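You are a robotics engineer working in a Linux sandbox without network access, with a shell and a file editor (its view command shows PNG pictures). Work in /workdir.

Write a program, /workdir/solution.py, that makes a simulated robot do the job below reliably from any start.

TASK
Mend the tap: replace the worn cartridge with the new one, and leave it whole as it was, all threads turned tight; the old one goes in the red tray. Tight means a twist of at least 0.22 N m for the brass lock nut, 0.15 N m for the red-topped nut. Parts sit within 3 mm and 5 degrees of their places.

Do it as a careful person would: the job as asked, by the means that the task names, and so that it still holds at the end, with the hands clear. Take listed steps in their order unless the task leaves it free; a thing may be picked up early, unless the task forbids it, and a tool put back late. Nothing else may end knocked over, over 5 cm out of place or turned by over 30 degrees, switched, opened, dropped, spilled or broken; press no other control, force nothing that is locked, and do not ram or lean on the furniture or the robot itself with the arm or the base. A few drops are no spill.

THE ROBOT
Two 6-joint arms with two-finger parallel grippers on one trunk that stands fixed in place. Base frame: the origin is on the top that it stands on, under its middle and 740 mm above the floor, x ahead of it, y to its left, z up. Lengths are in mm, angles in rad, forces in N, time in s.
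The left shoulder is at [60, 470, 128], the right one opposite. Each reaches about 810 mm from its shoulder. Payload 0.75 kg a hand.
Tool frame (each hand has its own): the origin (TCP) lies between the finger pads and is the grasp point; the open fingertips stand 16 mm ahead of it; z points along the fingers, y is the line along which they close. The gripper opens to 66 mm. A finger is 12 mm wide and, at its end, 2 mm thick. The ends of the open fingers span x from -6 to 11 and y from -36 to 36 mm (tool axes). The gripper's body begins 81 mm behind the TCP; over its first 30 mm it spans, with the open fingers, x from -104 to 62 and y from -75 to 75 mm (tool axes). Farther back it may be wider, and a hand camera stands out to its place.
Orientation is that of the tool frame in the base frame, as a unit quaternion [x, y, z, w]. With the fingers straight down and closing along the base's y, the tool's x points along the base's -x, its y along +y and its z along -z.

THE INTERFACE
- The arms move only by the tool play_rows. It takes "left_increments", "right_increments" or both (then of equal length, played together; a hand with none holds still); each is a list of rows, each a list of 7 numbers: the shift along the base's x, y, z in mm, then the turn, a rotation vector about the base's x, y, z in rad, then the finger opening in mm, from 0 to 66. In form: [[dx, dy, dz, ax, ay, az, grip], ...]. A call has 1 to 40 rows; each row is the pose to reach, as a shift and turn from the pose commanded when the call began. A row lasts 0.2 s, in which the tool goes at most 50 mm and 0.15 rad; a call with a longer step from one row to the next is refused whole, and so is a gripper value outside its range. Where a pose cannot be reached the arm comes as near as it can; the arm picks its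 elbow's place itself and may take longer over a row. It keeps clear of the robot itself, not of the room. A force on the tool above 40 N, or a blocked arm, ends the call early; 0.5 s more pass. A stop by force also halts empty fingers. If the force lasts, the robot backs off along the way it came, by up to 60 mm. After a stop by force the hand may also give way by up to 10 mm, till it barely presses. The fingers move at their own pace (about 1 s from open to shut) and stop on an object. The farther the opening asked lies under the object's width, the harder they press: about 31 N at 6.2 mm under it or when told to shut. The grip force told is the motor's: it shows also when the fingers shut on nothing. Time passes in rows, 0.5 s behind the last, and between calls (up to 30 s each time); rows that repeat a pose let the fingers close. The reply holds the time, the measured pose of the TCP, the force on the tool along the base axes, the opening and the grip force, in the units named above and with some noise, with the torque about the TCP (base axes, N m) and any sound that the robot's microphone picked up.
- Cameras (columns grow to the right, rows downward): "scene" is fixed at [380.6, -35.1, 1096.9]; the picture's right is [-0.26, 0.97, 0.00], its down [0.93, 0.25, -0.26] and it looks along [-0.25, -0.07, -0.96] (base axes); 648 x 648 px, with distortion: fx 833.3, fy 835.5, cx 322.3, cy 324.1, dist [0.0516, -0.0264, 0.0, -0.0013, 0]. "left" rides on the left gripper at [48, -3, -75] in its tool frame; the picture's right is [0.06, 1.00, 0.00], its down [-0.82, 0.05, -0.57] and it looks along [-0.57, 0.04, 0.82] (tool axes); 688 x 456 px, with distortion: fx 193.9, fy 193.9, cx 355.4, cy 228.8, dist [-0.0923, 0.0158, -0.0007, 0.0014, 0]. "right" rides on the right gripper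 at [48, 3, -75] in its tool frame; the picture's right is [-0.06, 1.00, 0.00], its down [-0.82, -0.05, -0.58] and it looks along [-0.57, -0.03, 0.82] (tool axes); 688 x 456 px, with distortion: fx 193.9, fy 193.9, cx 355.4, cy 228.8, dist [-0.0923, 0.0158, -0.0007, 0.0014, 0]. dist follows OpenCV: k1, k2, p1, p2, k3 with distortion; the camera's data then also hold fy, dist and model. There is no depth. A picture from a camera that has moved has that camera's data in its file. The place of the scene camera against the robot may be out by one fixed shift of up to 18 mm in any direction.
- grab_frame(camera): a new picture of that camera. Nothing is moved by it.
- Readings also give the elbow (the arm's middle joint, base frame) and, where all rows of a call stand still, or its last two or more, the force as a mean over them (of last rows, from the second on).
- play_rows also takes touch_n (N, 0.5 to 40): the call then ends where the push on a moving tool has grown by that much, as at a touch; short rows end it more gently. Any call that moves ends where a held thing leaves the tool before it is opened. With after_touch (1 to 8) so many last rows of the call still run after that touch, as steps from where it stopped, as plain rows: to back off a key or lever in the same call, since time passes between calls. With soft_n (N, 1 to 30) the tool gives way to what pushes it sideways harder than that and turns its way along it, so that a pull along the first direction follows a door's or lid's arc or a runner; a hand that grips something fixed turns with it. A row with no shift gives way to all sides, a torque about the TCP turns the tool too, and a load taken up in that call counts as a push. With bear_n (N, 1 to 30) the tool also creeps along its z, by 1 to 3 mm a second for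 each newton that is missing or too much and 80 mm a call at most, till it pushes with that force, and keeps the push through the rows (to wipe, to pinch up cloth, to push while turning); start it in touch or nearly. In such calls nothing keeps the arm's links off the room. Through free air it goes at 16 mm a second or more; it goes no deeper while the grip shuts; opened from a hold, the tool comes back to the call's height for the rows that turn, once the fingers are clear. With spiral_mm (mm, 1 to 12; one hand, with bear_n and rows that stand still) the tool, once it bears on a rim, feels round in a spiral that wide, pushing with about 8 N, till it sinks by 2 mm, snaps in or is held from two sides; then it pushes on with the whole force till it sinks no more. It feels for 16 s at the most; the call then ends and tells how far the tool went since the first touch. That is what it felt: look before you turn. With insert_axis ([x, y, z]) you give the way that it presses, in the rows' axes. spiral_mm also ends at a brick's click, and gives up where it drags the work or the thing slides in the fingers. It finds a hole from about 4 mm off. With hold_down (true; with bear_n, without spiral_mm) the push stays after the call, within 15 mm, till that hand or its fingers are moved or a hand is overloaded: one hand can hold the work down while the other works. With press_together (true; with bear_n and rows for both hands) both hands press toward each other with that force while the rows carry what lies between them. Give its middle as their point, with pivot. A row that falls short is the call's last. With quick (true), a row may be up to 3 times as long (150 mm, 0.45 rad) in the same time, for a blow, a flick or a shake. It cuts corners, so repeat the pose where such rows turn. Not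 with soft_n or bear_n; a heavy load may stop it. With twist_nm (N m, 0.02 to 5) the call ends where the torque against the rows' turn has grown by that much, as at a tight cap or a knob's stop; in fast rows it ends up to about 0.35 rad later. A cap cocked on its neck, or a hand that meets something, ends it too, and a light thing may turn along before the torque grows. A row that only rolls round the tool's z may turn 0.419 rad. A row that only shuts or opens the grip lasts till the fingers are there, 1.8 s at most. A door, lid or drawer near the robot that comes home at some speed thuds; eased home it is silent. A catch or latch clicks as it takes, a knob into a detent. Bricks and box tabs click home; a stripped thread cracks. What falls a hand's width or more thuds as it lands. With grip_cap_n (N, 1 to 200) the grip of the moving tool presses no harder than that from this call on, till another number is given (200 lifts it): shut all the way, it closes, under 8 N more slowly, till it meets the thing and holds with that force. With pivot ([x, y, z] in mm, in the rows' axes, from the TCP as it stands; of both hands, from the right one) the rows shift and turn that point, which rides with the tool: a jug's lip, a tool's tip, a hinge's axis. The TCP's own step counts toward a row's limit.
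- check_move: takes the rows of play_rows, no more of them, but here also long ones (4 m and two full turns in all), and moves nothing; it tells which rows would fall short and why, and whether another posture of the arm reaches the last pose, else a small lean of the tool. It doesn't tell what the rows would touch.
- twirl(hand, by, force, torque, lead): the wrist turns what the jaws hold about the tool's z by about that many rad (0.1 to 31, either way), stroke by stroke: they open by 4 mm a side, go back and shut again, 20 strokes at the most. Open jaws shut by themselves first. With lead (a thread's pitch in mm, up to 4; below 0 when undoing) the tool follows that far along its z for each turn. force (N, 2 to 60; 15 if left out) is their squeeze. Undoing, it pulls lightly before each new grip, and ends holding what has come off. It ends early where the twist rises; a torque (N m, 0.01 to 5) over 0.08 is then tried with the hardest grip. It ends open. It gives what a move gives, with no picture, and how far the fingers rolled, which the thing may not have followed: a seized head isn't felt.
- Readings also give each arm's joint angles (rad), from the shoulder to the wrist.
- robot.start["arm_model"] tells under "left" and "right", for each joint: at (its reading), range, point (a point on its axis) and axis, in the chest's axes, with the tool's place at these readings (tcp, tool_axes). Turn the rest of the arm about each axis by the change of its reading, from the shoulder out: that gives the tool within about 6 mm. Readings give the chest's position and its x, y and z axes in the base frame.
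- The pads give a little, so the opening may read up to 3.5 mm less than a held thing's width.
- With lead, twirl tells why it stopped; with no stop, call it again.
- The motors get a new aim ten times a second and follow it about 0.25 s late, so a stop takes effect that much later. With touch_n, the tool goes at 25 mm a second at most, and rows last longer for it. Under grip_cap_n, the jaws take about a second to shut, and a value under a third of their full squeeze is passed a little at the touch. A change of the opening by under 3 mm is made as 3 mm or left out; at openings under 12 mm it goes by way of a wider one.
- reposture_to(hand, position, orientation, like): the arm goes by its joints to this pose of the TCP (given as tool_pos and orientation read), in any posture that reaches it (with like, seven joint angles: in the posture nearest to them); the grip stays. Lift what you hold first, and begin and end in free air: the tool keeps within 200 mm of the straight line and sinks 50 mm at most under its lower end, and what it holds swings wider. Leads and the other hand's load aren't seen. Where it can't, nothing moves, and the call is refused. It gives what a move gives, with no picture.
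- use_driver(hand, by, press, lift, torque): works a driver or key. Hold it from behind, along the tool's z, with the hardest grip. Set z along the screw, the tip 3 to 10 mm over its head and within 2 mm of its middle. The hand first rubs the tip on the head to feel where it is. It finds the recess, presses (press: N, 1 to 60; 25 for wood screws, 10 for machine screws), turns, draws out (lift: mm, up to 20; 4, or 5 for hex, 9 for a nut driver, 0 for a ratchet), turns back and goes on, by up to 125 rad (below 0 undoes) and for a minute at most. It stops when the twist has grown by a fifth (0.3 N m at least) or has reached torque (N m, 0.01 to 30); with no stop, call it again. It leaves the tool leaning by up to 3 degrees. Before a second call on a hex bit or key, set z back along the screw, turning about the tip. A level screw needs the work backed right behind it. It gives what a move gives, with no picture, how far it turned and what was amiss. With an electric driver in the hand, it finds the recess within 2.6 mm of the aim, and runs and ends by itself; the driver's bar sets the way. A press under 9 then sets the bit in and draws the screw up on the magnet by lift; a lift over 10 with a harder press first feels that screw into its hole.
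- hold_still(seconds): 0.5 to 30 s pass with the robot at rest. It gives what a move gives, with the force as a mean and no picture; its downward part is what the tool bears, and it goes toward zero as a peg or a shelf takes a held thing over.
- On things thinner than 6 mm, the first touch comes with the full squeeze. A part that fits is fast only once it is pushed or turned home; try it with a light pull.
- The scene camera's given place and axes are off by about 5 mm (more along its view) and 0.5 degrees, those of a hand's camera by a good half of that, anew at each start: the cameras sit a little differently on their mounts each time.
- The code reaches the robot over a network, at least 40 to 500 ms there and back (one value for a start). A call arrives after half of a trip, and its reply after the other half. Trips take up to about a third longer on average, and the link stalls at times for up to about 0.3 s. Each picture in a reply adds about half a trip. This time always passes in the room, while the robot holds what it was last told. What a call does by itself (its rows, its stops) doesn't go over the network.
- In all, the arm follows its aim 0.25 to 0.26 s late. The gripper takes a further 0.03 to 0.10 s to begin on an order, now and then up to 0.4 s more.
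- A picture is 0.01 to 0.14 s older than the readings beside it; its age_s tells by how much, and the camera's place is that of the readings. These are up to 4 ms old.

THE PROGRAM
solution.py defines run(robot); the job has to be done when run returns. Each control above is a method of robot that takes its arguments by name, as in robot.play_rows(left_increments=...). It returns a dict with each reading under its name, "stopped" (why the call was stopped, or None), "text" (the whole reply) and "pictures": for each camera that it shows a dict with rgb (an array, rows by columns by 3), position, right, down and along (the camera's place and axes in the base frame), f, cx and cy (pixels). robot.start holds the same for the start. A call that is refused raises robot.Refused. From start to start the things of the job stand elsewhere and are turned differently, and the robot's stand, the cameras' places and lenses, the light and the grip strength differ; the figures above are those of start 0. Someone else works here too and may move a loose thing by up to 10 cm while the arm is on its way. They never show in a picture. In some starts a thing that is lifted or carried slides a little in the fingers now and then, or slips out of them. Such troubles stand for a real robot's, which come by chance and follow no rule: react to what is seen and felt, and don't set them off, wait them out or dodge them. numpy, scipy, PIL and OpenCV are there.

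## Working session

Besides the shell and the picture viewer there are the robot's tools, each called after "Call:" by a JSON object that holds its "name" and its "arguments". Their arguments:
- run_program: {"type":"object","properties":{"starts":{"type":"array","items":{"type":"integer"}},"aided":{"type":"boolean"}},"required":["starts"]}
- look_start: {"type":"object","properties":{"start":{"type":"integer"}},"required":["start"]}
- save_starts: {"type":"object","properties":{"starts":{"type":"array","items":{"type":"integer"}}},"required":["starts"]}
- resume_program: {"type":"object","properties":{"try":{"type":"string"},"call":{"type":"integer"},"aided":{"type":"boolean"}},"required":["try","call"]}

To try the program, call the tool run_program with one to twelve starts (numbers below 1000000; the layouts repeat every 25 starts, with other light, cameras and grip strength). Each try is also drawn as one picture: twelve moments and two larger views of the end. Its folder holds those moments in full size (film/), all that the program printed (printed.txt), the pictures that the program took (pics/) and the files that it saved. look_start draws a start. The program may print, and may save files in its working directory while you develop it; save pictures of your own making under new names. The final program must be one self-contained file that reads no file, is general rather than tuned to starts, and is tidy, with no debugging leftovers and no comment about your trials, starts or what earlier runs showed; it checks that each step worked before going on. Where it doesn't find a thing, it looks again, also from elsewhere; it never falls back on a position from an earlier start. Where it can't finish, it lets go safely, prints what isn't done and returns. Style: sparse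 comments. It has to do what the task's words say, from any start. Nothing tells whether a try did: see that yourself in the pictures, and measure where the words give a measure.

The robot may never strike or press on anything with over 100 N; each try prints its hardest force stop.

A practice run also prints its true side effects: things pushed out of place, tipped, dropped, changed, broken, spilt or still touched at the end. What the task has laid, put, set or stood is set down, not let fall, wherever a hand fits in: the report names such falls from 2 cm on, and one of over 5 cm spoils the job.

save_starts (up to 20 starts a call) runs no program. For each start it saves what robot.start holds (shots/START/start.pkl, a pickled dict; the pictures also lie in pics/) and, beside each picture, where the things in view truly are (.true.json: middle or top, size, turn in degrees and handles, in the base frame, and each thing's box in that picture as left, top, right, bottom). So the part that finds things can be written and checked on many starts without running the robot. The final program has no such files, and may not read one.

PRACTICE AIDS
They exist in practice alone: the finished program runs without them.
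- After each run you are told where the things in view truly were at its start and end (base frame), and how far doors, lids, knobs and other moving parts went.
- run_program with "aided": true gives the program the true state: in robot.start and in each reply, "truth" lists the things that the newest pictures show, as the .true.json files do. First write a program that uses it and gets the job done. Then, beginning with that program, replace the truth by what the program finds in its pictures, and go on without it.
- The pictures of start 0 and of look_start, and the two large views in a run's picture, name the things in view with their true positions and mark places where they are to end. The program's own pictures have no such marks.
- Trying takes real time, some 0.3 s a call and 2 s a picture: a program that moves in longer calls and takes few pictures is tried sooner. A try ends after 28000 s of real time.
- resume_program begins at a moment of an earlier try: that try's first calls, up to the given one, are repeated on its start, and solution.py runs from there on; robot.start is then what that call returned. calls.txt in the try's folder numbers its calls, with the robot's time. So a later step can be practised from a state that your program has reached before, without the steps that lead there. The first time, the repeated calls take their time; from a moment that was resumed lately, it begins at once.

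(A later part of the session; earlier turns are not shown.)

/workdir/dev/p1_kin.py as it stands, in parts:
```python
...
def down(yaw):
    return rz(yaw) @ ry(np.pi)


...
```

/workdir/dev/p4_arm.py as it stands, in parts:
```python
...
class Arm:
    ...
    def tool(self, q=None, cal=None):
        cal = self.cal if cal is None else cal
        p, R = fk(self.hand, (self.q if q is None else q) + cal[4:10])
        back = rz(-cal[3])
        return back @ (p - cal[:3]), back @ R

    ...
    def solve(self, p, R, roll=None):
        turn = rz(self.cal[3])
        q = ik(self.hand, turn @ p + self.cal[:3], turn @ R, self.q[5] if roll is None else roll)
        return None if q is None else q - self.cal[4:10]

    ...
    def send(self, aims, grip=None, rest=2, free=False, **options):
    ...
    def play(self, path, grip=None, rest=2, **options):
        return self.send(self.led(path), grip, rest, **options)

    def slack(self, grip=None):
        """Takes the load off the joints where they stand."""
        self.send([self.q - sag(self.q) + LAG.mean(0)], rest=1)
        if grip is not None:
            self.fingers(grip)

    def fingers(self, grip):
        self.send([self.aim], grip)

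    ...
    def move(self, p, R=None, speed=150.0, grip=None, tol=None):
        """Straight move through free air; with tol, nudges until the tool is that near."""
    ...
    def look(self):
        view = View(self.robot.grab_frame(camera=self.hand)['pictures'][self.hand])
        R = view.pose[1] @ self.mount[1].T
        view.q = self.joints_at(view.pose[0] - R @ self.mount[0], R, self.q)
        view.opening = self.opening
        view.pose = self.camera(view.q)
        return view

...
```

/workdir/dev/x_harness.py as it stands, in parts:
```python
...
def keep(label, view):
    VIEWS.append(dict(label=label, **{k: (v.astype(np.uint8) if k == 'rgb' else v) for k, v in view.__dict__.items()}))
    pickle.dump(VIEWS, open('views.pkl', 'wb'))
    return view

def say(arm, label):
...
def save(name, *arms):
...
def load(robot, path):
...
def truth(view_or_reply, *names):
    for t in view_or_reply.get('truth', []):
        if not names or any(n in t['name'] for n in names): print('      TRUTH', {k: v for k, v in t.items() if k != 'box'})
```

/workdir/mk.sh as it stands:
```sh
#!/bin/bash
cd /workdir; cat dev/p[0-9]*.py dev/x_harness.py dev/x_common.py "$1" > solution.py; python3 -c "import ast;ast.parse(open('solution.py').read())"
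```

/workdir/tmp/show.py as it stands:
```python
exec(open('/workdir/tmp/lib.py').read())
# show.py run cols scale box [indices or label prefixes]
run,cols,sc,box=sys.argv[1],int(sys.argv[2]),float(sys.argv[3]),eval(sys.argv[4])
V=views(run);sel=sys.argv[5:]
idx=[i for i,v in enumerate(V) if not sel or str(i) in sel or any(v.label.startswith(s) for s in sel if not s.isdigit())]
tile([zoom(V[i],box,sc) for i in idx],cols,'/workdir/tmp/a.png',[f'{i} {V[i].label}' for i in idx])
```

View /workdir/tmp/a.png

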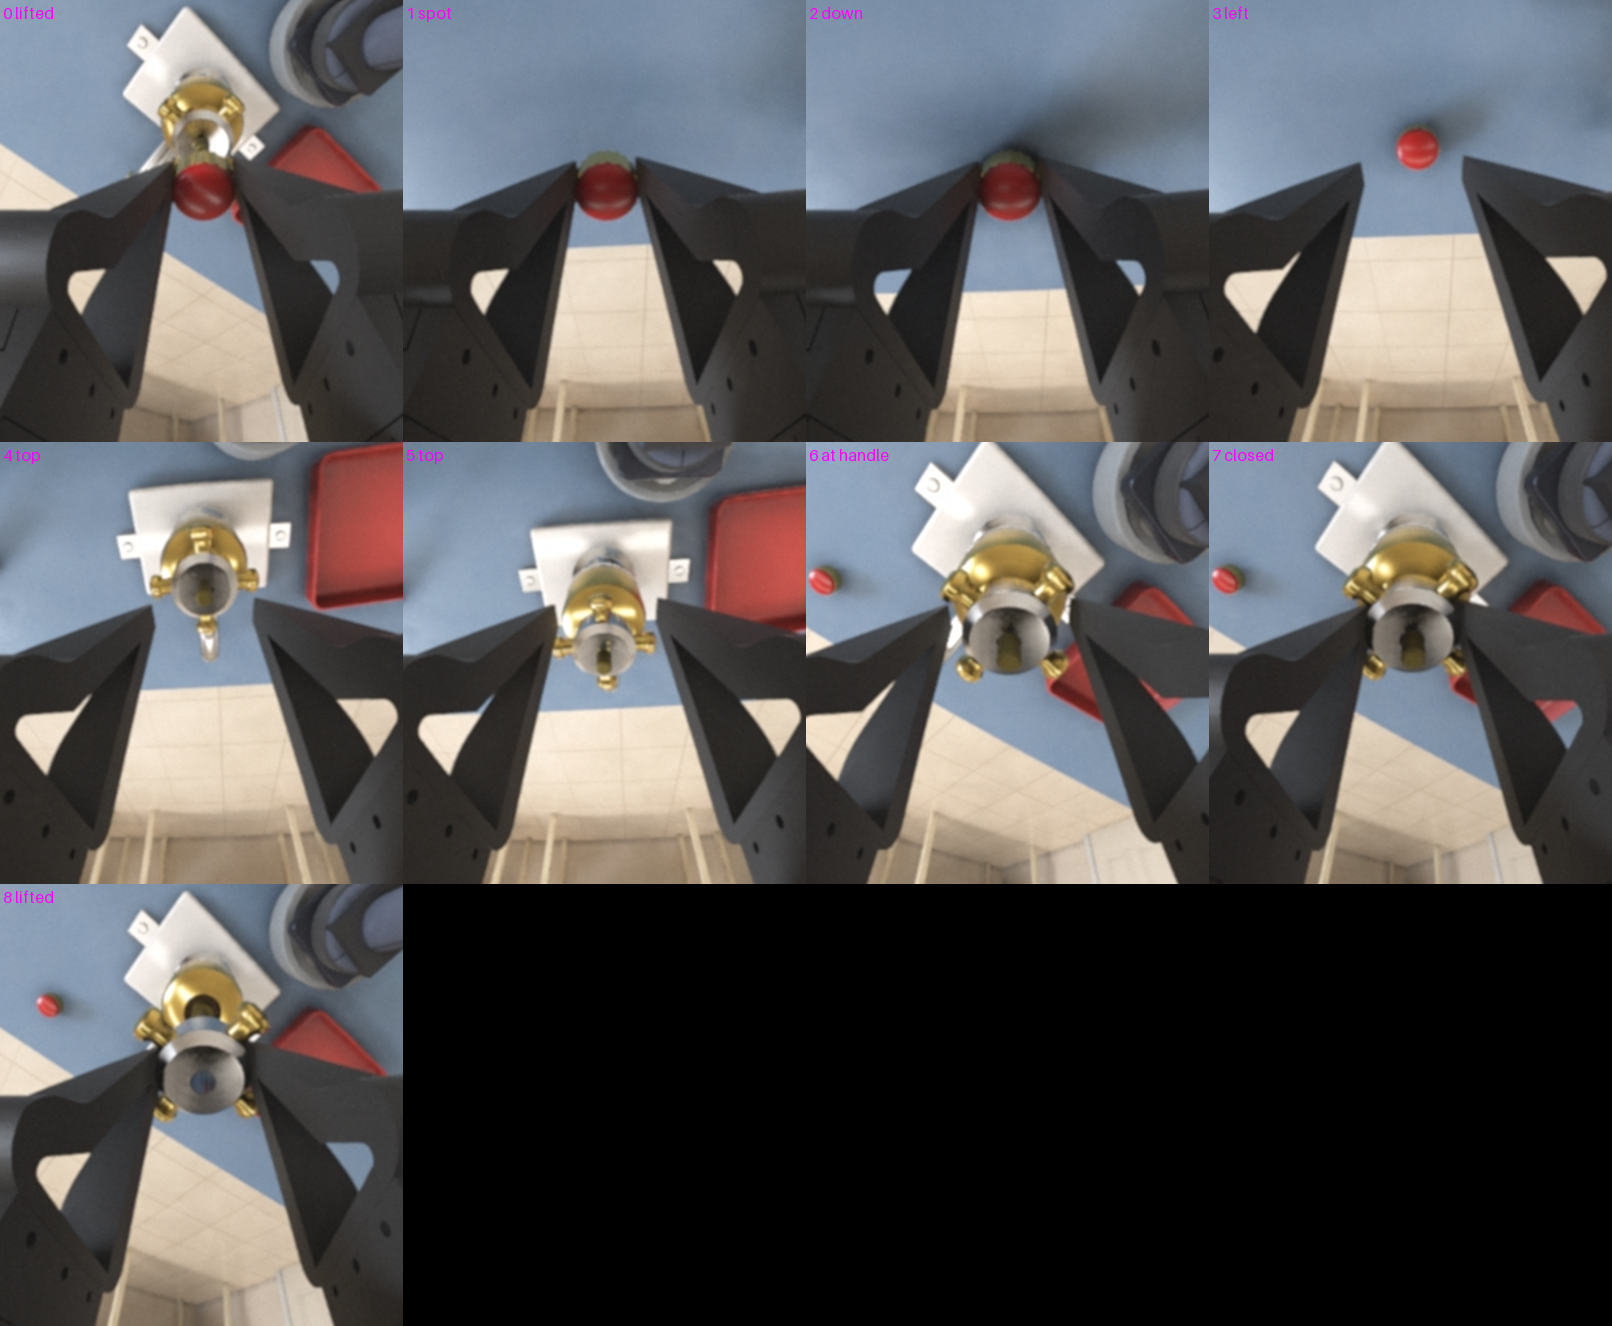

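```bash
cd /workdir && cat >> dev/x_common.py <<'E'

def steps_down(arm, xy, z0, z1, R, step=2.0, lag=6, label='step'):
    z = z0
    while z > z1:
        z -= step
        arm.play([arm.solve(np.r_[xy, z], R)], rest=3)
        say(arm, '%s %.1f' % (label, z))
        if arm.tool()[0][2] - z > lag: return True
    return False
E
cat > dev/e15.py <<'E'

def run(robot):
    arm, = load(robot, '/workdir/runs/020_start0/s2.pkl')
    arm.slack(); 
    for k in range(6):
        arm.send([arm.aim + np.r_[0, 0, 0, 0, 0, 0.008]], rest=3); say(arm, 'tighten')
    arm.slack(62)
    R = down(0)
    arm.move((0, 0, 200), None); arm.move((0, 0, 200), R, grip=66); keep('bare', arm.look())
    D = np.array([130, -280.0])
    arm.move((*D, 200), R); keep('dome', arm.look())
    arm.move((*D, 120), R); keep('dome', arm.look())
    arm.move((*D, 70), R, tol=1); keep('dome', arm.look()); truth(arm.reply, 'dome', 'handle', 'red-')
    arm.move((*D, 29.4), R, 40); arm.fingers(0); say(arm, 'closed'); keep('dome held', arm.look())
    arm.move((*D, 200), R); keep('dome held', arm.look())
    arm.move((0, 0, 200), R, tol=1); keep('dome held', arm.look())
    save('s0', arm)
    arm.move((0, 0, 150), R, 60, tol=1); keep('dome held', arm.look())
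    arm.move((0, 0, 130), R, 30); say(arm, 'hover')
    steps_down(arm, (0, 0), 130, 96, R, lag=9)
    keep('dome down', arm.look()); truth(arm.reply, 'dome')
    save('s1', arm)
E
./mk.sh dev/e15.py
```

```text
(no output)
```

Call:
{"name": "resume_program", "arguments": {"try": "020_start0", "call": 567, "aided": true}}

```text
start 0: the program ran to its end; ended at 942 s after 47 calls; force stops 0; side effects: tap cover is still touched; picture: runs/023_start0/film.png
truly, at the start (base frame, mm): new cartridge middle [116.0, -299.0, 44.0], turned 72.0 degrees; cross handle middle [115.0, -50.0, 138.0], turned 90.0 degrees; gold dome cover middle [115.0, -50.0, 99.0], turned 90.0 degrees; red-topped nut top [-135.0, -50.0, 0.0], turned 90.0 degrees; scrap tray top [112.0, 124.0, 4.0], turned 96.0 degrees
truly, at the end (base frame, mm): new cartridge middle [115.0, -51.0, 120.0], turned 72.0 degrees; cross handle middle [238.0, -244.0, 14.0], turned 90.0 degrees; brass lock nut middle [115.0, -50.0, 95.0], turned -129.0 degrees; gold dome cover middle [115.0, -50.0, 100.0], turned 90.0 degrees; red-topped nut top [-135.0, -50.0, 0.0], turned 90.0 degrees; worn cartridge middle [113.0, 84.0, 48.0], turned 90.0 degrees; scrap tray top [112.0, 123.0, 4.0], turned 96.0 degrees; red tray middle [112.0, 123.0, 15.0], turned 96.0 degrees; tap leaflet middle [-222.0, -188.0, 133.0], turned 94.0 degrees
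=[ -6. -15.  11.  -1.  -5.   6.] 
#601 t=924.8 step 122.0     p=[ -0.38   0.51 122.98] tilt=[-0.04 -0.07] yaw=0.0 open=56.0 gf=31.2 F=[-0.77  8.7   1.75] M=[-0.16, 0.1, 0.04] dev=[ -6. -13.  13.  -2.  -7.   6.] 
#602 t=926.2 step 120.0     p=[ -0.27   0.62 121.98] tilt=[-0.03  0.05] yaw=0.0 open=56.0 gf=31.1 F=[-0.55  7.64  2.15] M=[-0.16, 0.16, 0.06] dev=[ -6. -11.  14.  -2.  -8.   7.] 
#603 t=927.6 step 118.0     p=[ -0.34   0.97 117.29] tilt=[-0.03 -0.07] yaw=0.0 open=56.0 gf=30.9 F=[-1.08  1.23  4.09] M=[-0.2, 0.12, -0.01] dev=[-6.  3. 11. -1. -2.  6.] 
#604 t=929.1 step 116.0     p=[ -0.24   0.67 117.09] tilt=[-0.03 -0.07] yaw=0.0 open=56.0 gf=30.8 F=[-1.21  6.02  1.23] M=[-0.22, 0.1, -0.1] dev=[ -6. -13.  14.  -1.  -7.  -6.] 
#605 t=930.5 step 114.0     p=[ -0.32   0.49 115.49] tilt=[-0.02  0.05] yaw=-0.0 open=56.0 gf=31.0 F=[-0.29  9.36  1.26] M=[-0.13, 0.14, -0.06] dev=[ -6. -11.  12.  -2.  -6.  -7.] 
#606 t=931.8 step 112.0     p=[ -0.3    0.73 112.91] tilt=[-0.13  0.05] yaw=0.1 open=56.0 gf=30.5 F=[-1.77  0.97  4.27] M=[-0.17, 0.02, -0.12] dev=[-5.  6. 12. -4. -5. -3.] 
#607 t=933.2 step 110.0     p=[ -0.27   0.63 110.48] tilt=[0.1  0.16] yaw=0.1 open=56.0 gf=31.3 F=[-0.82  1.99  3.86] M=[-0.1, 0.01, 0.05] dev=[-7.  7.  8.  0. -0.  6.] 
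#608 t=934.6 step 108.0     p=[ -0.75   0.57 107.32] tilt=[-0.12  0.05] yaw=0.3 open=56.0 gf=30.5 F=[-1.02  2.97  5.01] M=[-0.21, 0.03, -0.17] dev=[-6.  5.  8. -1.  1. -1.] 
#609 t=936.0 step 106.0     p=[ -0.66   0.67 107.32] tilt=[-0.12  0.04] yaw=-0.0 open=56.0 gf=31.0 F=[-1.46 -0.58  5.78] M=[-0.15, 0.09, 0.12] dev=[-6.  5. 12. -3. -6.  5.] 
#610 t=937.4 step 104.0     p=[ -0.65   0.87 107.12] tilt=[-0.12  0.27] yaw=0.1 open=56.0 gf=31.0 F=[-1.75  4.98 11.83] M=[-0.38, 0.08, -0.1] dev=[-6. 10. 13. -4. -6. -5.] 
#611 t=938.7 step 102.0     p=[ -0.65   0.87 107.12] tilt=[-0.12  0.27] yaw=0.1 open=56.0 gf=30.7 F=[-1.48 -3.06 10.96] M=[-0.21, 0.21, 0.08] dev=[ -6.  13.  17.  -4. -12.   8.] 
#612 t=940.1 step 100.0     p=[ -0.65   0.97 107.12] tilt=[-0.12  0.27] yaw=0.1 open=56.0 gf=30.8 F=[-1.18 -2.26 12.79] M=[-0.38, 0.26, 0.04] dev=[ -6.  14.  21.  -4. -18.   8.] 
#613 t=941.5 step 98.0      p=[ -0.64   1.08 107.02] tilt=[-0.12  0.39] yaw=-0.1 open=56.0 gf=30.7 F=[-1.2  -1.26 17.45] M=[-0.41, 0.2, 0.05] dev=[ -6.  17.  23.  -4. -22.   6.] 
      TRUTH {'name': 'gold dome cover', 'centre': [115.0, -50.0, 100.0], 'size': [57.0, 57.0, 40.0], 'yaw': 90.0, 'tilt': 1, 'foot_top_z': [80.0, 120.0]}
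SAVED s1 at call 614
```

```bash
cd /workdir && cut -c1-200 runs/023_start0/printed.txt | head -24; python3 tmp/show.py 023_start0 4 1.3 200,20,510,320
```

```text
#569 t=876.9 tighten        p=[  0.25  -0.13 108.58] tilt=[0.03 0.16] yaw=35.0 open=45.5 gf=31.4 F=[ 0.27 -1.31 -0.05] M=[0.13, 0.01, 0.22] dev=[ 0. -2. -1. -0.  0. 10.] 
#570 t=878.3 tighten        p=[  0.25  -0.03 108.59] tilt=[0.03 0.16] yaw=34.9 open=45.5 gf=30.5 F=[ 0.86 -2.74  0.07] M=[0.23, 0.06, 0.37] dev=[-0. -3. -1. -0. -0. 16.] 
#571 t=879.7 tighten        p=[  0.25  -0.03 108.59] tilt=[0.02 0.14] yaw=34.2 open=45.5 gf=30.9 F=[ 0.54 -3.39 -0.27] M=[0.4, 0.09, 0.4] dev=[-0. -3. -0. -0. -0. 11.] 
#572 t=881.0 tighten        p=[  0.25  -0.03 108.59] tilt=[0.02 0.14] yaw=33.9 open=45.5 gf=31.3 F=[ 1.27 -1.28 -0.26] M=[-0.05, 0.0, 0.39] dev=[ 0. -3. -0. -0. -1. 15.] 
#573 t=882.4 tighten        p=[  0.15  -0.03 108.59] tilt=[0.02 0.13] yaw=33.4 open=45.8 gf=31.3 F=[1.92 6.52 0.11] M=[-0.52, -0.07, 0.46] dev=[-0. -3. -0. -0. -1. 15.] 
#574 t=883.8 tighten        p=[  0.15  -0.03 108.59] tilt=[-0.01  0.24] yaw=33.2 open=45.8 gf=30.5 F=[1.57 6.3  1.44] M=[-0.58, -0.05, 0.31] dev=[ 0. -2. -2. -1.  2. 19.] 
      TRUTH {'name': 'cross handle', 'centre': [238.0, -244.0, 14.0], 'size': [59.0, 59.0, 28.0], 'yaw': 90.0, 'tilt': 0, 'foot_top_z': [0.0, 28.0]}
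      TRUTH {'name': 'gold dome cover', 'centre': [238.0, -334.0, 20.0], 'size': [57.0, 57.0, 40.0], 'yaw': 90.0, 'tilt': 0, 'foot_top_z': [0.0, 40.0]}
      TRUTH {'name': 'red-topped nut', 'top': [-135.0, -50.0, 0.0], 'size': [1280.0, 880.0], 'yaw': 90.0}
#587 t=904.2 closed         p=[ 129.47 -281.37   27.14] tilt=[-0.21 -0.19] yaw=-0.0 open=56.0 gf=30.9 F=[-2.65 -0.45  3.7 ] M=[0.13, -0.19, 0.08] dev=[-4.  2.  4.  2.  2.  3.] 
SAVED s0 at call 594
#597 t=919.3 hover          p=[ -0.52   0.35 129.58] tilt=[-0.16  0.05] yaw=-0.3 open=56.0 gf=31.1 F=[-0.34  1.78  3.68] M=[-0.12, 0.05, -0.08] dev=[-4.  7.  7. -2. -1. -6.] 
#598 t=920.7 step 128.0     p=[ -0.41   0.56 128.38] tilt=[-0.16  0.17] yaw=0.1 open=56.0 gf=30.7 F=[-1.03  1.69  4.41] M=[-0.13, 0.12, -0.15] dev=[-4.  7.  8. -4. -0. -4.] 
#599 t=922.1 step 126.0     p=[ -0.4    0.49 125.08] tilt=[-0.04 -0.3 ] yaw=0.1 open=56.0 gf=30.8 F=[-0.48  0.93  3.01] M=[-0.12, 0.16, 0.05] dev=[-5.  1. 12. -1. -6.  6.] 
#600 t=923.5 step 124.0     p=[ -0.39   0.4  123.48] tilt=[-0.04 -0.18] yaw=0.1 open=56.0 gf=31.1 F=[-0.18 11.17  1.12] M=[-0.12, 0.12, 0.01] dev=[ -6. -15.  11.  -1.  -5.   6.] 
#601 t=924.8 step 122.0     p=[ -0.38   0.51 122.98] tilt=[-0.04 -0.07] yaw=0.0 open=56.0 gf=31.2 F=[-0.77  8.7   1.75] M=[-0.16, 0.1, 0.04] dev=[ -6. -13.  13.  -2.  -7.   6.] 
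#602 t=926.2 step 120.0     p=[ -0.27   0.62 121.98] tilt=[-0.03  0.05] yaw=0.0 open=56.0 gf=31.1 F=[-0.55  7.64  2.15] M=[-0.16, 0.16, 0.06] dev=[ -6. -11.  14.  -2.  -8.   7.] 
#603 t=927.6 step 118.0     p=[ -0.34   0.97 117.29] tilt=[-0.03 -0.07] yaw=0.0 open=56.0 gf=30.9 F=[-1.08  1.23  4.09] M=[-0.2, 0.12, -0.01] dev=[-6.  3. 11. -1. -2.  6.] 
#604 t=929.1 step 116.0     p=[ -0.24   0.67 117.09] tilt=[-0.03 -0.07] yaw=0.0 open=56.0 gf=30.8 F=[-1.21  6.02  1.23] M=[-0.22, 0.1, -0.1] dev=[ -6. -13.  14.  -1.  -7.  -6.] 
#605 t=930.5 step 114.0     p=[ -0.32   0.49 115.49] tilt=[-0.02  0.05] yaw=-0.0 open=56.0 gf=31.0 F=[-0.29  9.36  1.26] M=[-0.13, 0.14, -0.06] dev=[ -6. -11.  12.  -2.  -6.  -7.] 
#606 t=931.8 step 112.0     p=[ -0.3    0.73 112.91] tilt=[-0.13  0.05] yaw=0.1 open=56.0 gf=30.5 F=[-1.77  0.97  4.27] M=[-0.17, 0.02, -0.12] dev=[-5.  6. 12. -4. -5. -3.] 
#607 t=933.2 step 110.0     p=[ -0.27   0.63 110.48] tilt=[0.1  0.16] yaw=0.1 open=56.0 gf=31.3 F=[-0.82  1.99  3.86] M=[-0.1, 0.01, 0.05] dev=[-7.  7.  8.  0. -0.  6.] 
#608 t=934.6 step 108.0     p=[ -0.75   0.57 107.32] tilt=[-0.12  0.05] yaw=0.3 open=56.0 gf=30.5 F=[-1.02  2.97  5.01] M=[-0.21, 0.03, -0.17] dev=[-6.  5.  8. -1.  1. -1.] 
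#609 t=936.0 step 106.0     p=[ -0.66   0.67 107.32] tilt=[-0.12  0.04] yaw=-0.0 open=56.0 gf=31.0 F=[-1.46 -0.58  5.78] M=[-0.15, 0.09, 0.12] dev=[-6.  5. 12. -3. -6.  5.] 
```

View /workdir/tmp/a.png

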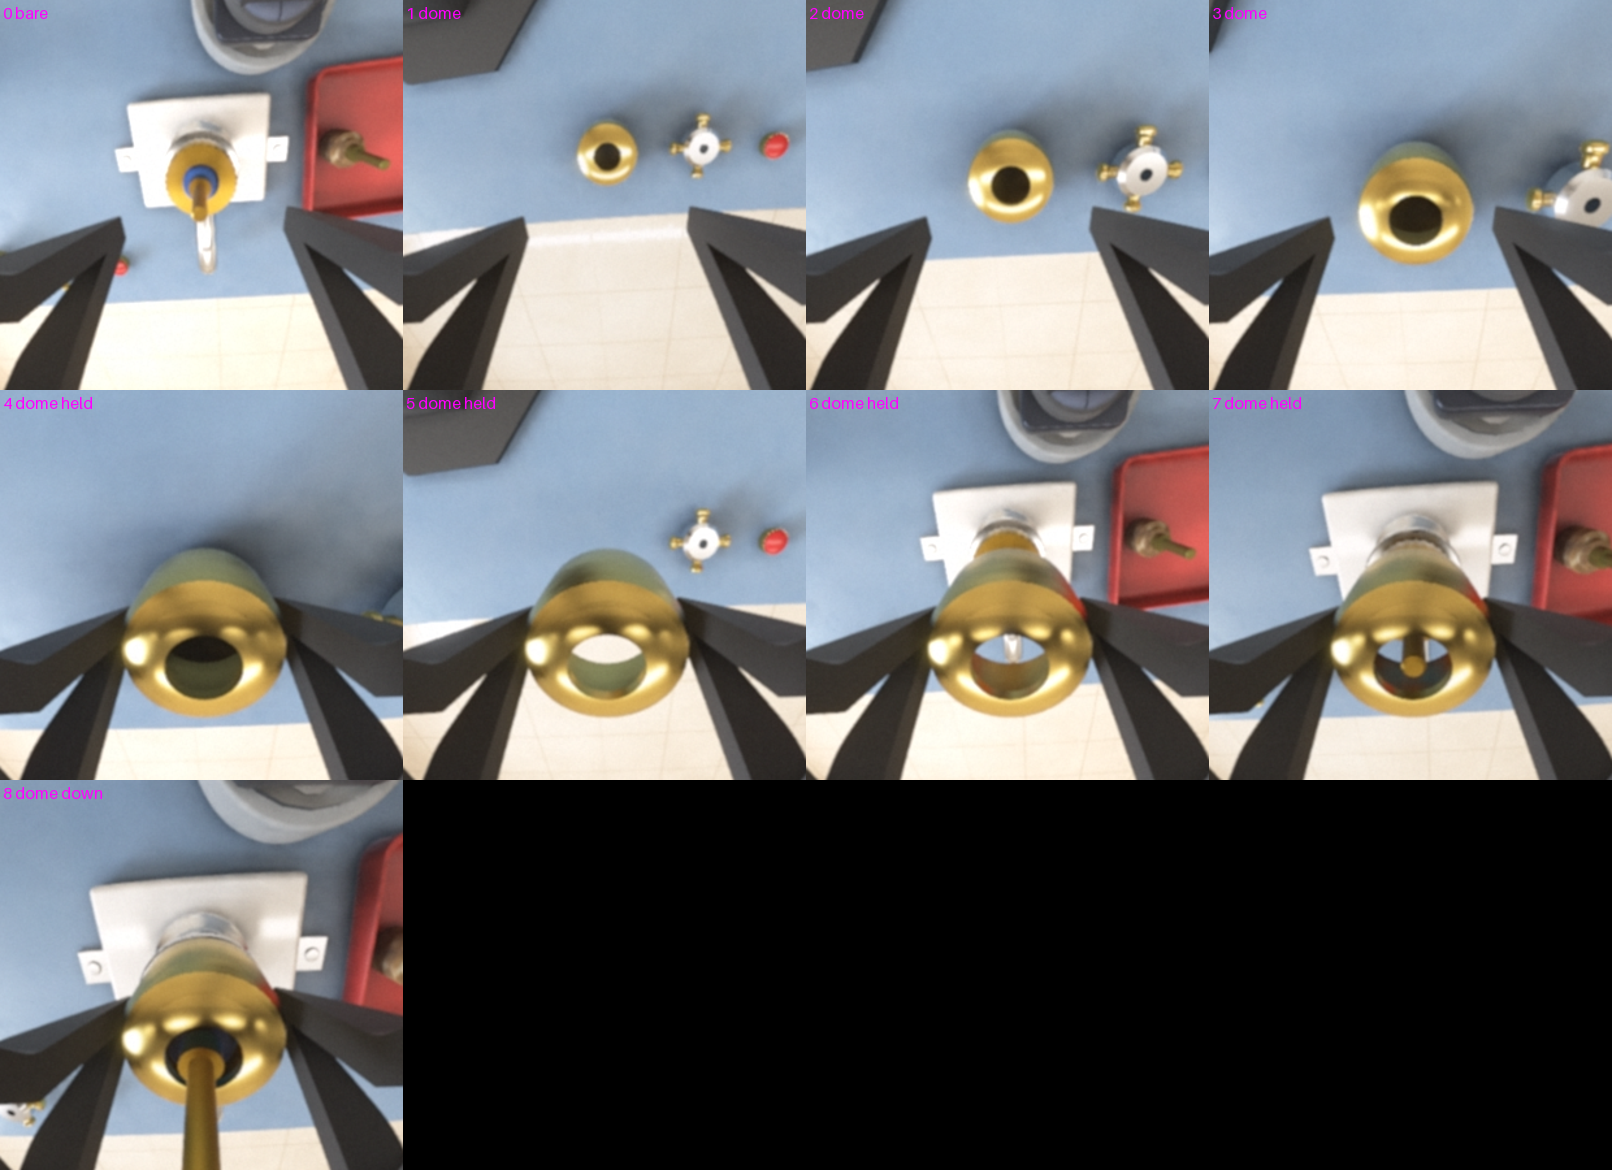

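```bash
cd /workdir && cat > dev/e16.py <<'E'

def run(robot):
    arm, = load(robot, '/workdir/runs/023_start0/s1.pkl')
    R = down(0)
    say(arm, 'start')
    for z in range(100, 80, -2):
        arm.play([arm.solve(np.r_[0, 0, z], R)], rest=3); say(arm, 'push %d' % z)
        if 'heard' in arm.reply['text']: break
    keep('dome down', arm.look()); truth(arm.reply, 'dome')
    arm.slack(); say(arm, 'slack'); arm.fingers(66); say(arm, 'open')
    arm.move((0, 0, 200), R); keep('dome on', arm.look()); truth(arm.reply, 'dome')
    save('s0', arm)
    D = np.array([130, -190.0]); R = down(np.pi / 4)
    arm.move((*D, 200), R, grip=48); keep('handle', arm.look())
    arm.move((*D, 120), R); keep('handle', arm.look())
    arm.move((*D, 70), R, tol=1); keep('handle', arm.look())
    arm.move((*D, 28.1), R, 40, tol=1); arm.fingers(0); say(arm, 'closed'); keep('handle held', arm.look())
    arm.move((*D, 210), R); keep('handle held', arm.look())
    arm.move((0, 0, 210), R, tol=1); keep('handle held', arm.look())
    save('s1', arm)
    for off in [(2.5, 0), (0, 1.5), (0, 0)]:
        arm.move((*off, 197), R, 30, tol=0.7); say(arm, 'hover %s' % (off,))
        arm.move((*off, 183), R, 15); say(arm, 'down'); truth(arm.reply, 'handle')
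    arm.move((0, 0, 150), R, 20); say(arm, 'down'); keep('handle on', arm.look()); truth(arm.reply, 'handle')
    save('s2', arm)
E
./mk.sh dev/e16.py
```

```text
(no output)
```

Call:
{"name": "resume_program", "arguments": {"try": "023_start0", "call": 614, "aided": true}}

```text
start 0: the program ran to its end; ended at 1018 s after 52 calls; force stops 0; side effects: tap head is still touched; picture: runs/024_start0/film.png
truly, at the start (base frame, mm): new cartridge middle [116.0, -299.0, 44.0], turned 72.0 degrees; cross handle middle [115.0, -50.0, 138.0], turned 90.0 degrees; gold dome cover middle [115.0, -50.0, 99.0], turned 90.0 degrees; red-topped nut top [-135.0, -50.0, 0.0], turned 90.0 degrees; scrap tray top [112.0, 124.0, 4.0], turned 96.0 degrees
truly, at the end (base frame, mm): new cartridge middle [115.0, -51.0, 120.0], turned 72.0 degrees; cross handle middle [115.0, -50.0, 138.0], turned 90.0 degrees; gold dome cover middle [115.0, -50.0, 100.0], turned 94.0 degrees; red-topped nut top [-135.0, -50.0, 0.0], turned 90.0 degrees; worn cartridge middle [113.0, 84.0, 48.0], turned 90.0 degrees; scrap tray top [112.0, 123.0, 4.0], turned 96.0 degrees; red tray middle [112.0, 123.0, 15.0], turned 96.0 degrees; tap leaflet middle [-222.0, -188.0, 133.0], turned 94.0 degrees
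aw=-0.0 open=56.0 gf=30.7 F=[ 0.7  0.5 -6.4] M=[-0.14, 0.1, 0.07] dev=[-2.  5. -2.  4. -1. -2.] 
#627 t=958.3 open           p=[ -0.65   4.49 115.72] tilt=[0.67 4.16] yaw=-0.0 open=66.1 gf=0.2 F=[-0.09 -2.3  -5.07] M=[0.1, 0.03, 0.0] dev=[-3. 16.  5.  5.  8. -3.] 
      TRUTH {'name': 'gold dome cover', 'centre': [115.0, -48.0, 114.0], 'size': [57.0, 57.0, 40.0], 'yaw': 94.0, 'tilt': 8, 'foot_top_z': [90.0, 138.0]}
SAVED s0 at call 629
#638 t=973.6 closed         p=[ 128.55 -190.91   27.4 ] tilt=[-0.14 -0.28] yaw=45.3 open=33.1 gf=31.1 F=[ 0.96 -0.27  2.87] M=[0.11, -0.06, -0.01] dev=[ 1.  6.  6.  1. -3. -5.] 
SAVED s1 at call 649
#652 t=993.4 hover (2.5, 0) p=[  2.76   0.14 196.4 ] tilt=[ 0.04 -0.11] yaw=45.1 open=33.1 gf=31.1 F=[-0.25  0.96 -4.38] M=[-0.13, 0.02, -0.14] dev=[ -4. -13.  -8.  -0.  -1.  -6.] 
#653 t=996.0 down           p=[  1.59   0.67 183.28] tilt=[-0.47 -0.07] yaw=45.1 open=33.1 gf=31.2 F=[-0.1   0.86  4.27] M=[-0.15, 0.14, 0.1] dev=[-2.  7. 10. -4. -4.  7.] 
      TRUTH {'name': 'cross handle', 'centre': [116.0, -50.0, 170.0], 'size': [59.0, 59.0, 28.0], 'yaw': 90.0, 'tilt': 1, 'foot_top_z': [156.0, 185.0]}
#655 t=999.1 hover (0, 1.5) p=[ -0.04   1.24 196.4 ] tilt=[ 0.14 -0.08] yaw=45.0 open=33.1 gf=30.7 F=[1.76 9.87 1.39] M=[0.08, -0.13, -0.04] dev=[  4. -12.   4.   3.   0.  -5.] 
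#656 t=1001.7 down           p=[  1.3    0.93 182.61] tilt=[ 0.13 -0.33] yaw=45.3 open=33.1 gf=31.1 F=[-0.69  1.98  3.8 ] M=[-0.12, -0.12, -0.1] dev=[-5.  6.  8.  3. -4. -2.] 
      TRUTH {'name': 'cross handle', 'centre': [115.0, -50.0, 170.0], 'size': [59.0, 59.0, 28.0], 'yaw': 90.0, 'tilt': 1, 'foot_top_z': [155.0, 184.0]}
#663 t=1012.0 hover (0, 0)   p=[  0.27   0.36 197.42] tilt=[-0.16  0.04] yaw=44.7 open=33.1 gf=30.5 F=[-0.27 -0.36 -3.87] M=[-0.11, 0.06, 0.14] dev=[ -3. -11.  -7.  -1.  -1.   5.] 
#664 t=1014.5 down           p=[  1.01   0.01 183.29] tilt=[0.1  0.03] yaw=45.1 open=33.1 gf=30.8 F=[0.57 2.44 3.34] M=[-0.08, 0.09, -0.11] dev=[ 4.  6.  7. -0. -2. -4.] 
      TRUTH {'name': 'cross handle', 'centre': [115.0, -51.0, 170.0], 'size': [59.0, 59.0, 28.0], 'yaw': 90.0, 'tilt': 1, 'foot_top_z': [156.0, 185.0]}
#665 t=1018.3 down           p=[  1.13   0.85 151.04] tilt=[ 0.07 -0.13] yaw=44.8 open=33.1 gf=31.3 F=[1.76 2.12 8.13] M=[-0.22, 0.12, 0.12] dev=[ 8. 11. 16.  1. -6.  5.] 
      TRUTH {'name': 'cross handle', 'centre': [115.0, -50.0, 138.0], 'size': [59.0, 59.0, 28.0], 'yaw': 90.0, 'tilt': 1, 'foot_top_z': [124.0, 152.0]}
SAVED s2 at call 666
```

```bash
cd /workdir && cut -c1-200 runs/024_start0/printed.txt; python3 tmp/show.py 024_start0 4 1.3 200,20,510,320
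```

```text
#614 t=941.6 start          p=[ -0.54   1.18 107.02] tilt=[-0.12  0.39] yaw=-0.1 open=56.0 gf=31.0 F=[-1.2 -0.5 17.6] M=[-0.43, 0.21, 0.06] dev=[-7. 48. 30. -2. -6.  4.] 
       ['taken']
#615 t=943.2 push 100       p=[ -0.74   1.16 107.41] tilt=[-0.01  0.5 ] yaw=-0.2 open=56.0 gf=31.6 F=[-0.96  0.32  4.54] M=[-0.42, 0.18, 0.06] dev=[ -7.  17.  19.  -2. -14.  -1.] 
#616 t=944.5 push 98        p=[ -0.73   1.14 107.39] tilt=[0.11 0.72] yaw=-0.2 open=56.0 gf=31.0 F=[-1.05  2.84  6.94] M=[-0.59, 0.19, -0.06] dev=[ -8.  22.  19.  -0. -15. -12.] 
#617 t=945.9 push 96        p=[ -0.8    1.04 107.28] tilt=[0.11 1.07] yaw=-0.2 open=56.0 gf=31.3 F=[-1.24  1.6   8.5 ] M=[-0.59, 0.24, -0.07] dev=[ -8.  28.  16.   1. -12. -12.] 
#618 t=947.3 push 94        p=[ -0.7    1.04 107.18] tilt=[0.11 1.18] yaw=-0.2 open=56.0 gf=30.4 F=[-1.61  0.35 10.45] M=[-0.63, 0.08, -0.13] dev=[ -7.  31.  18.   1. -15. -11.] 
#619 t=948.7 push 92        p=[ -0.68   1.04 107.18] tilt=[0.11 1.41] yaw=-0.1 open=56.0 gf=31.2 F=[-2.   -0.71 12.56] M=[-0.67, 0.11, -0.12] dev=[ -7.  36.  18.   1. -16.  -9.] 
#620 t=950.1 push 90        p=[ -0.68   0.94 107.08] tilt=[0.11 1.53] yaw=-0.1 open=56.0 gf=30.9 F=[-2.07 -2.45 14.  ] M=[-0.68, 0.09, -0.09] dev=[ -7.  40.  19.  -2. -19.  -9.] 
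#621 t=951.7 push 88        p=[ -0.67   0.94 107.08] tilt=[0.11 1.64] yaw=-0.1 open=56.0 gf=31.0 F=[-2.48 -3.4  15.51] M=[-0.73, 0.13, -0.09] dev=[ -7.  43.  20.  -2. -22.  -9.] 
#622 t=953.0 push 86        p=[ -0.65   0.95 106.77] tilt=[0.12 1.87] yaw=-0.1 open=56.0 gf=30.8 F=[-2.36 -5.   18.27] M=[-0.78, 0.12, -0.09] dev=[ -7.  48.  20.  -2. -22.  -9.] 
#623 t=954.4 push 84        p=[ -0.65   0.84 106.26] tilt=[0.23 1.87] yaw=-0.1 open=56.0 gf=30.6 F=[-2.15 -5.97 18.93] M=[-0.75, 0.1, -0.13] dev=[ -8.  50.  21.  -0. -26. -11.] 
#624 t=955.8 push 82        p=[ -0.62   0.74 106.05] tilt=[0.24 2.33] yaw=-0.1 open=56.0 gf=30.9 F=[-2.58 -6.36 20.71] M=[-0.78, 0.11, -0.13] dev=[ -7.  57.  17.   1. -21. -10.] 
      TRUTH {'name': 'gold dome cover', 'centre': [115.0, -49.0, 100.0], 'size': [57.0, 57.0, 40.0], 'yaw': 90.0, 'tilt': 1, 'foot_top_z': [79.0, 120.0]}
#626 t=956.9 slack          p=[ -1.02   0.57 109.11] tilt=[0.46 2.67] yaw=-0.0 open=56.0 gf=30.7 F=[ 0.7  0.5 -6.4] M=[-0.14, 0.1, 0.07] dev=[-2.  5. -2.  4. -1. -2.] 
#627 t=958.3 open           p=[ -0.65   4.49 115.72] tilt=[0.67 4.16] yaw=-0.0 open=66.1 gf=0.2 F=[-0.09 -2.3  -5.07] M=[0.1, 0.03, 0.0] dev=[-3. 16.  5.  5.  8. -3.] 
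      TRUTH {'name': 'gold dome cover', 'centre': [115.0, -48.0, 114.0], 'size': [57.0, 57.0, 40.0], 'yaw': 94.0, 'tilt': 8, 'foot_top_z': [90.0, 138.0]}
SAVED s0 at call 629
#638 t=973.6 closed         p=[ 128.55 -190.91   27.4 ] tilt=[-0.14 -0.28] yaw=45.3 open=33.1 gf=31.1 F=[ 0.96 -0.27  2.87] M=[0.11, -0.06, -0.01] dev=[ 1.  6.  6.  1. -3. -5.] 
SAVED s1 at call 649
#652 t=993.4 hover (2.5, 0) p=[  2.76   0.14 196.4 ] tilt=[ 0.04 -0.11] yaw=45.1 open=33.1 gf=31.1 F=[-0.25  0.96 -4.38] M=[-0.13, 0.02, -0.14] dev=[ -4. -13.  -8.  -0.  -1.  -6.] 
#653 t=996.0 down           p=[  1.59   0.67 183.28] tilt=[-0.47 -0.07] yaw=45.1 open=33.1 gf=31.2 F=[-0.1   0.86  4.27] M=[-0.15, 0.14, 0.1] dev=[-2.  7. 10. -4. -4.  7.] 
      TRUTH {'name': 'cross handle', 'centre': [116.0, -50.0, 170.0], 'size': [59.0, 59.0, 28.0], 'yaw': 90.0, 'tilt': 1, 'foot_top_z': [156.0, 185.0]}
#655 t=999.1 hover (0, 1.5) p=[ -0.04   1.24 196.4 ] tilt=[ 0.14 -0.08] yaw=45.0 open=33.1 gf=30.7 F=[1.76 9.87 1.39] M=[0.08, -0.13, -0.04] dev=[  4. -12.   4.   3.   0.  -5.] 
#656 t=1001.7 down           p=[  1.3    0.93 182.61] tilt=[ 0.13 -0.33] yaw=45.3 open=33.1 gf=31.1 F=[-0.69  1.98  3.8 ] M=[-0.12, -0.12, -0.1] dev=[-5.  6.  8.  3. -4. -2.] 
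      TRUTH {'name': 'cross handle', 'centre': [115.0, -50.0, 170.0], 'size': [59.0, 59.0, 28.0], 'yaw': 90.0, 'tilt': 1, 'foot_top_z': [155.0, 184.0]}
#663 t=1012.0 hover (0, 0)   p=[  0.27   0.36 197.42] tilt=[-0.16  0.04] yaw=44.7 open=33.1 gf=30.5 F=[-0.27 -0.36 -3.87] M=[-0.11, 0.06, 0.14] dev=[ -3. -11.  -7.  -1.  -1.   5.] 
#664 t=1014.5 down           p=[  1.01   0.01 183.29] tilt=[0.1  0.03] yaw=45.1 open=33.1 gf=30.8 F=[0.57 2.44 3.34] M=[-0.08, 0.09, -0.11] dev=[ 4.  6.  7. -0. -2. -4.] 
      TRUTH {'name': 'cross handle', 'centre': [115.0, -51.0, 170.0], 'size': [59.0, 59.0, 28.0], 'yaw': 90.0, 'tilt': 1, 'foot_top_z': [156.0, 185.0]}
#665 t=1018.3 down           p=[  1.13   0.85 151.04] tilt=[ 0.07 -0.13] yaw=44.8 open=33.1 gf=31.3 F=[1.76 2.12 8.13] M=[-0.22, 0.12, 0.12] dev=[ 8. 11. 16.  1. -6.  5.] 
      TRUTH {'name': 'cross handle', 'centre': [115.0, -50.0, 138.0], 'size': [59.0, 59.0, 28.0], 'yaw': 90.0, 'tilt': 1, 'foot_top_z': [124.0, 152.0]}
SAVED s2 at call 666
```

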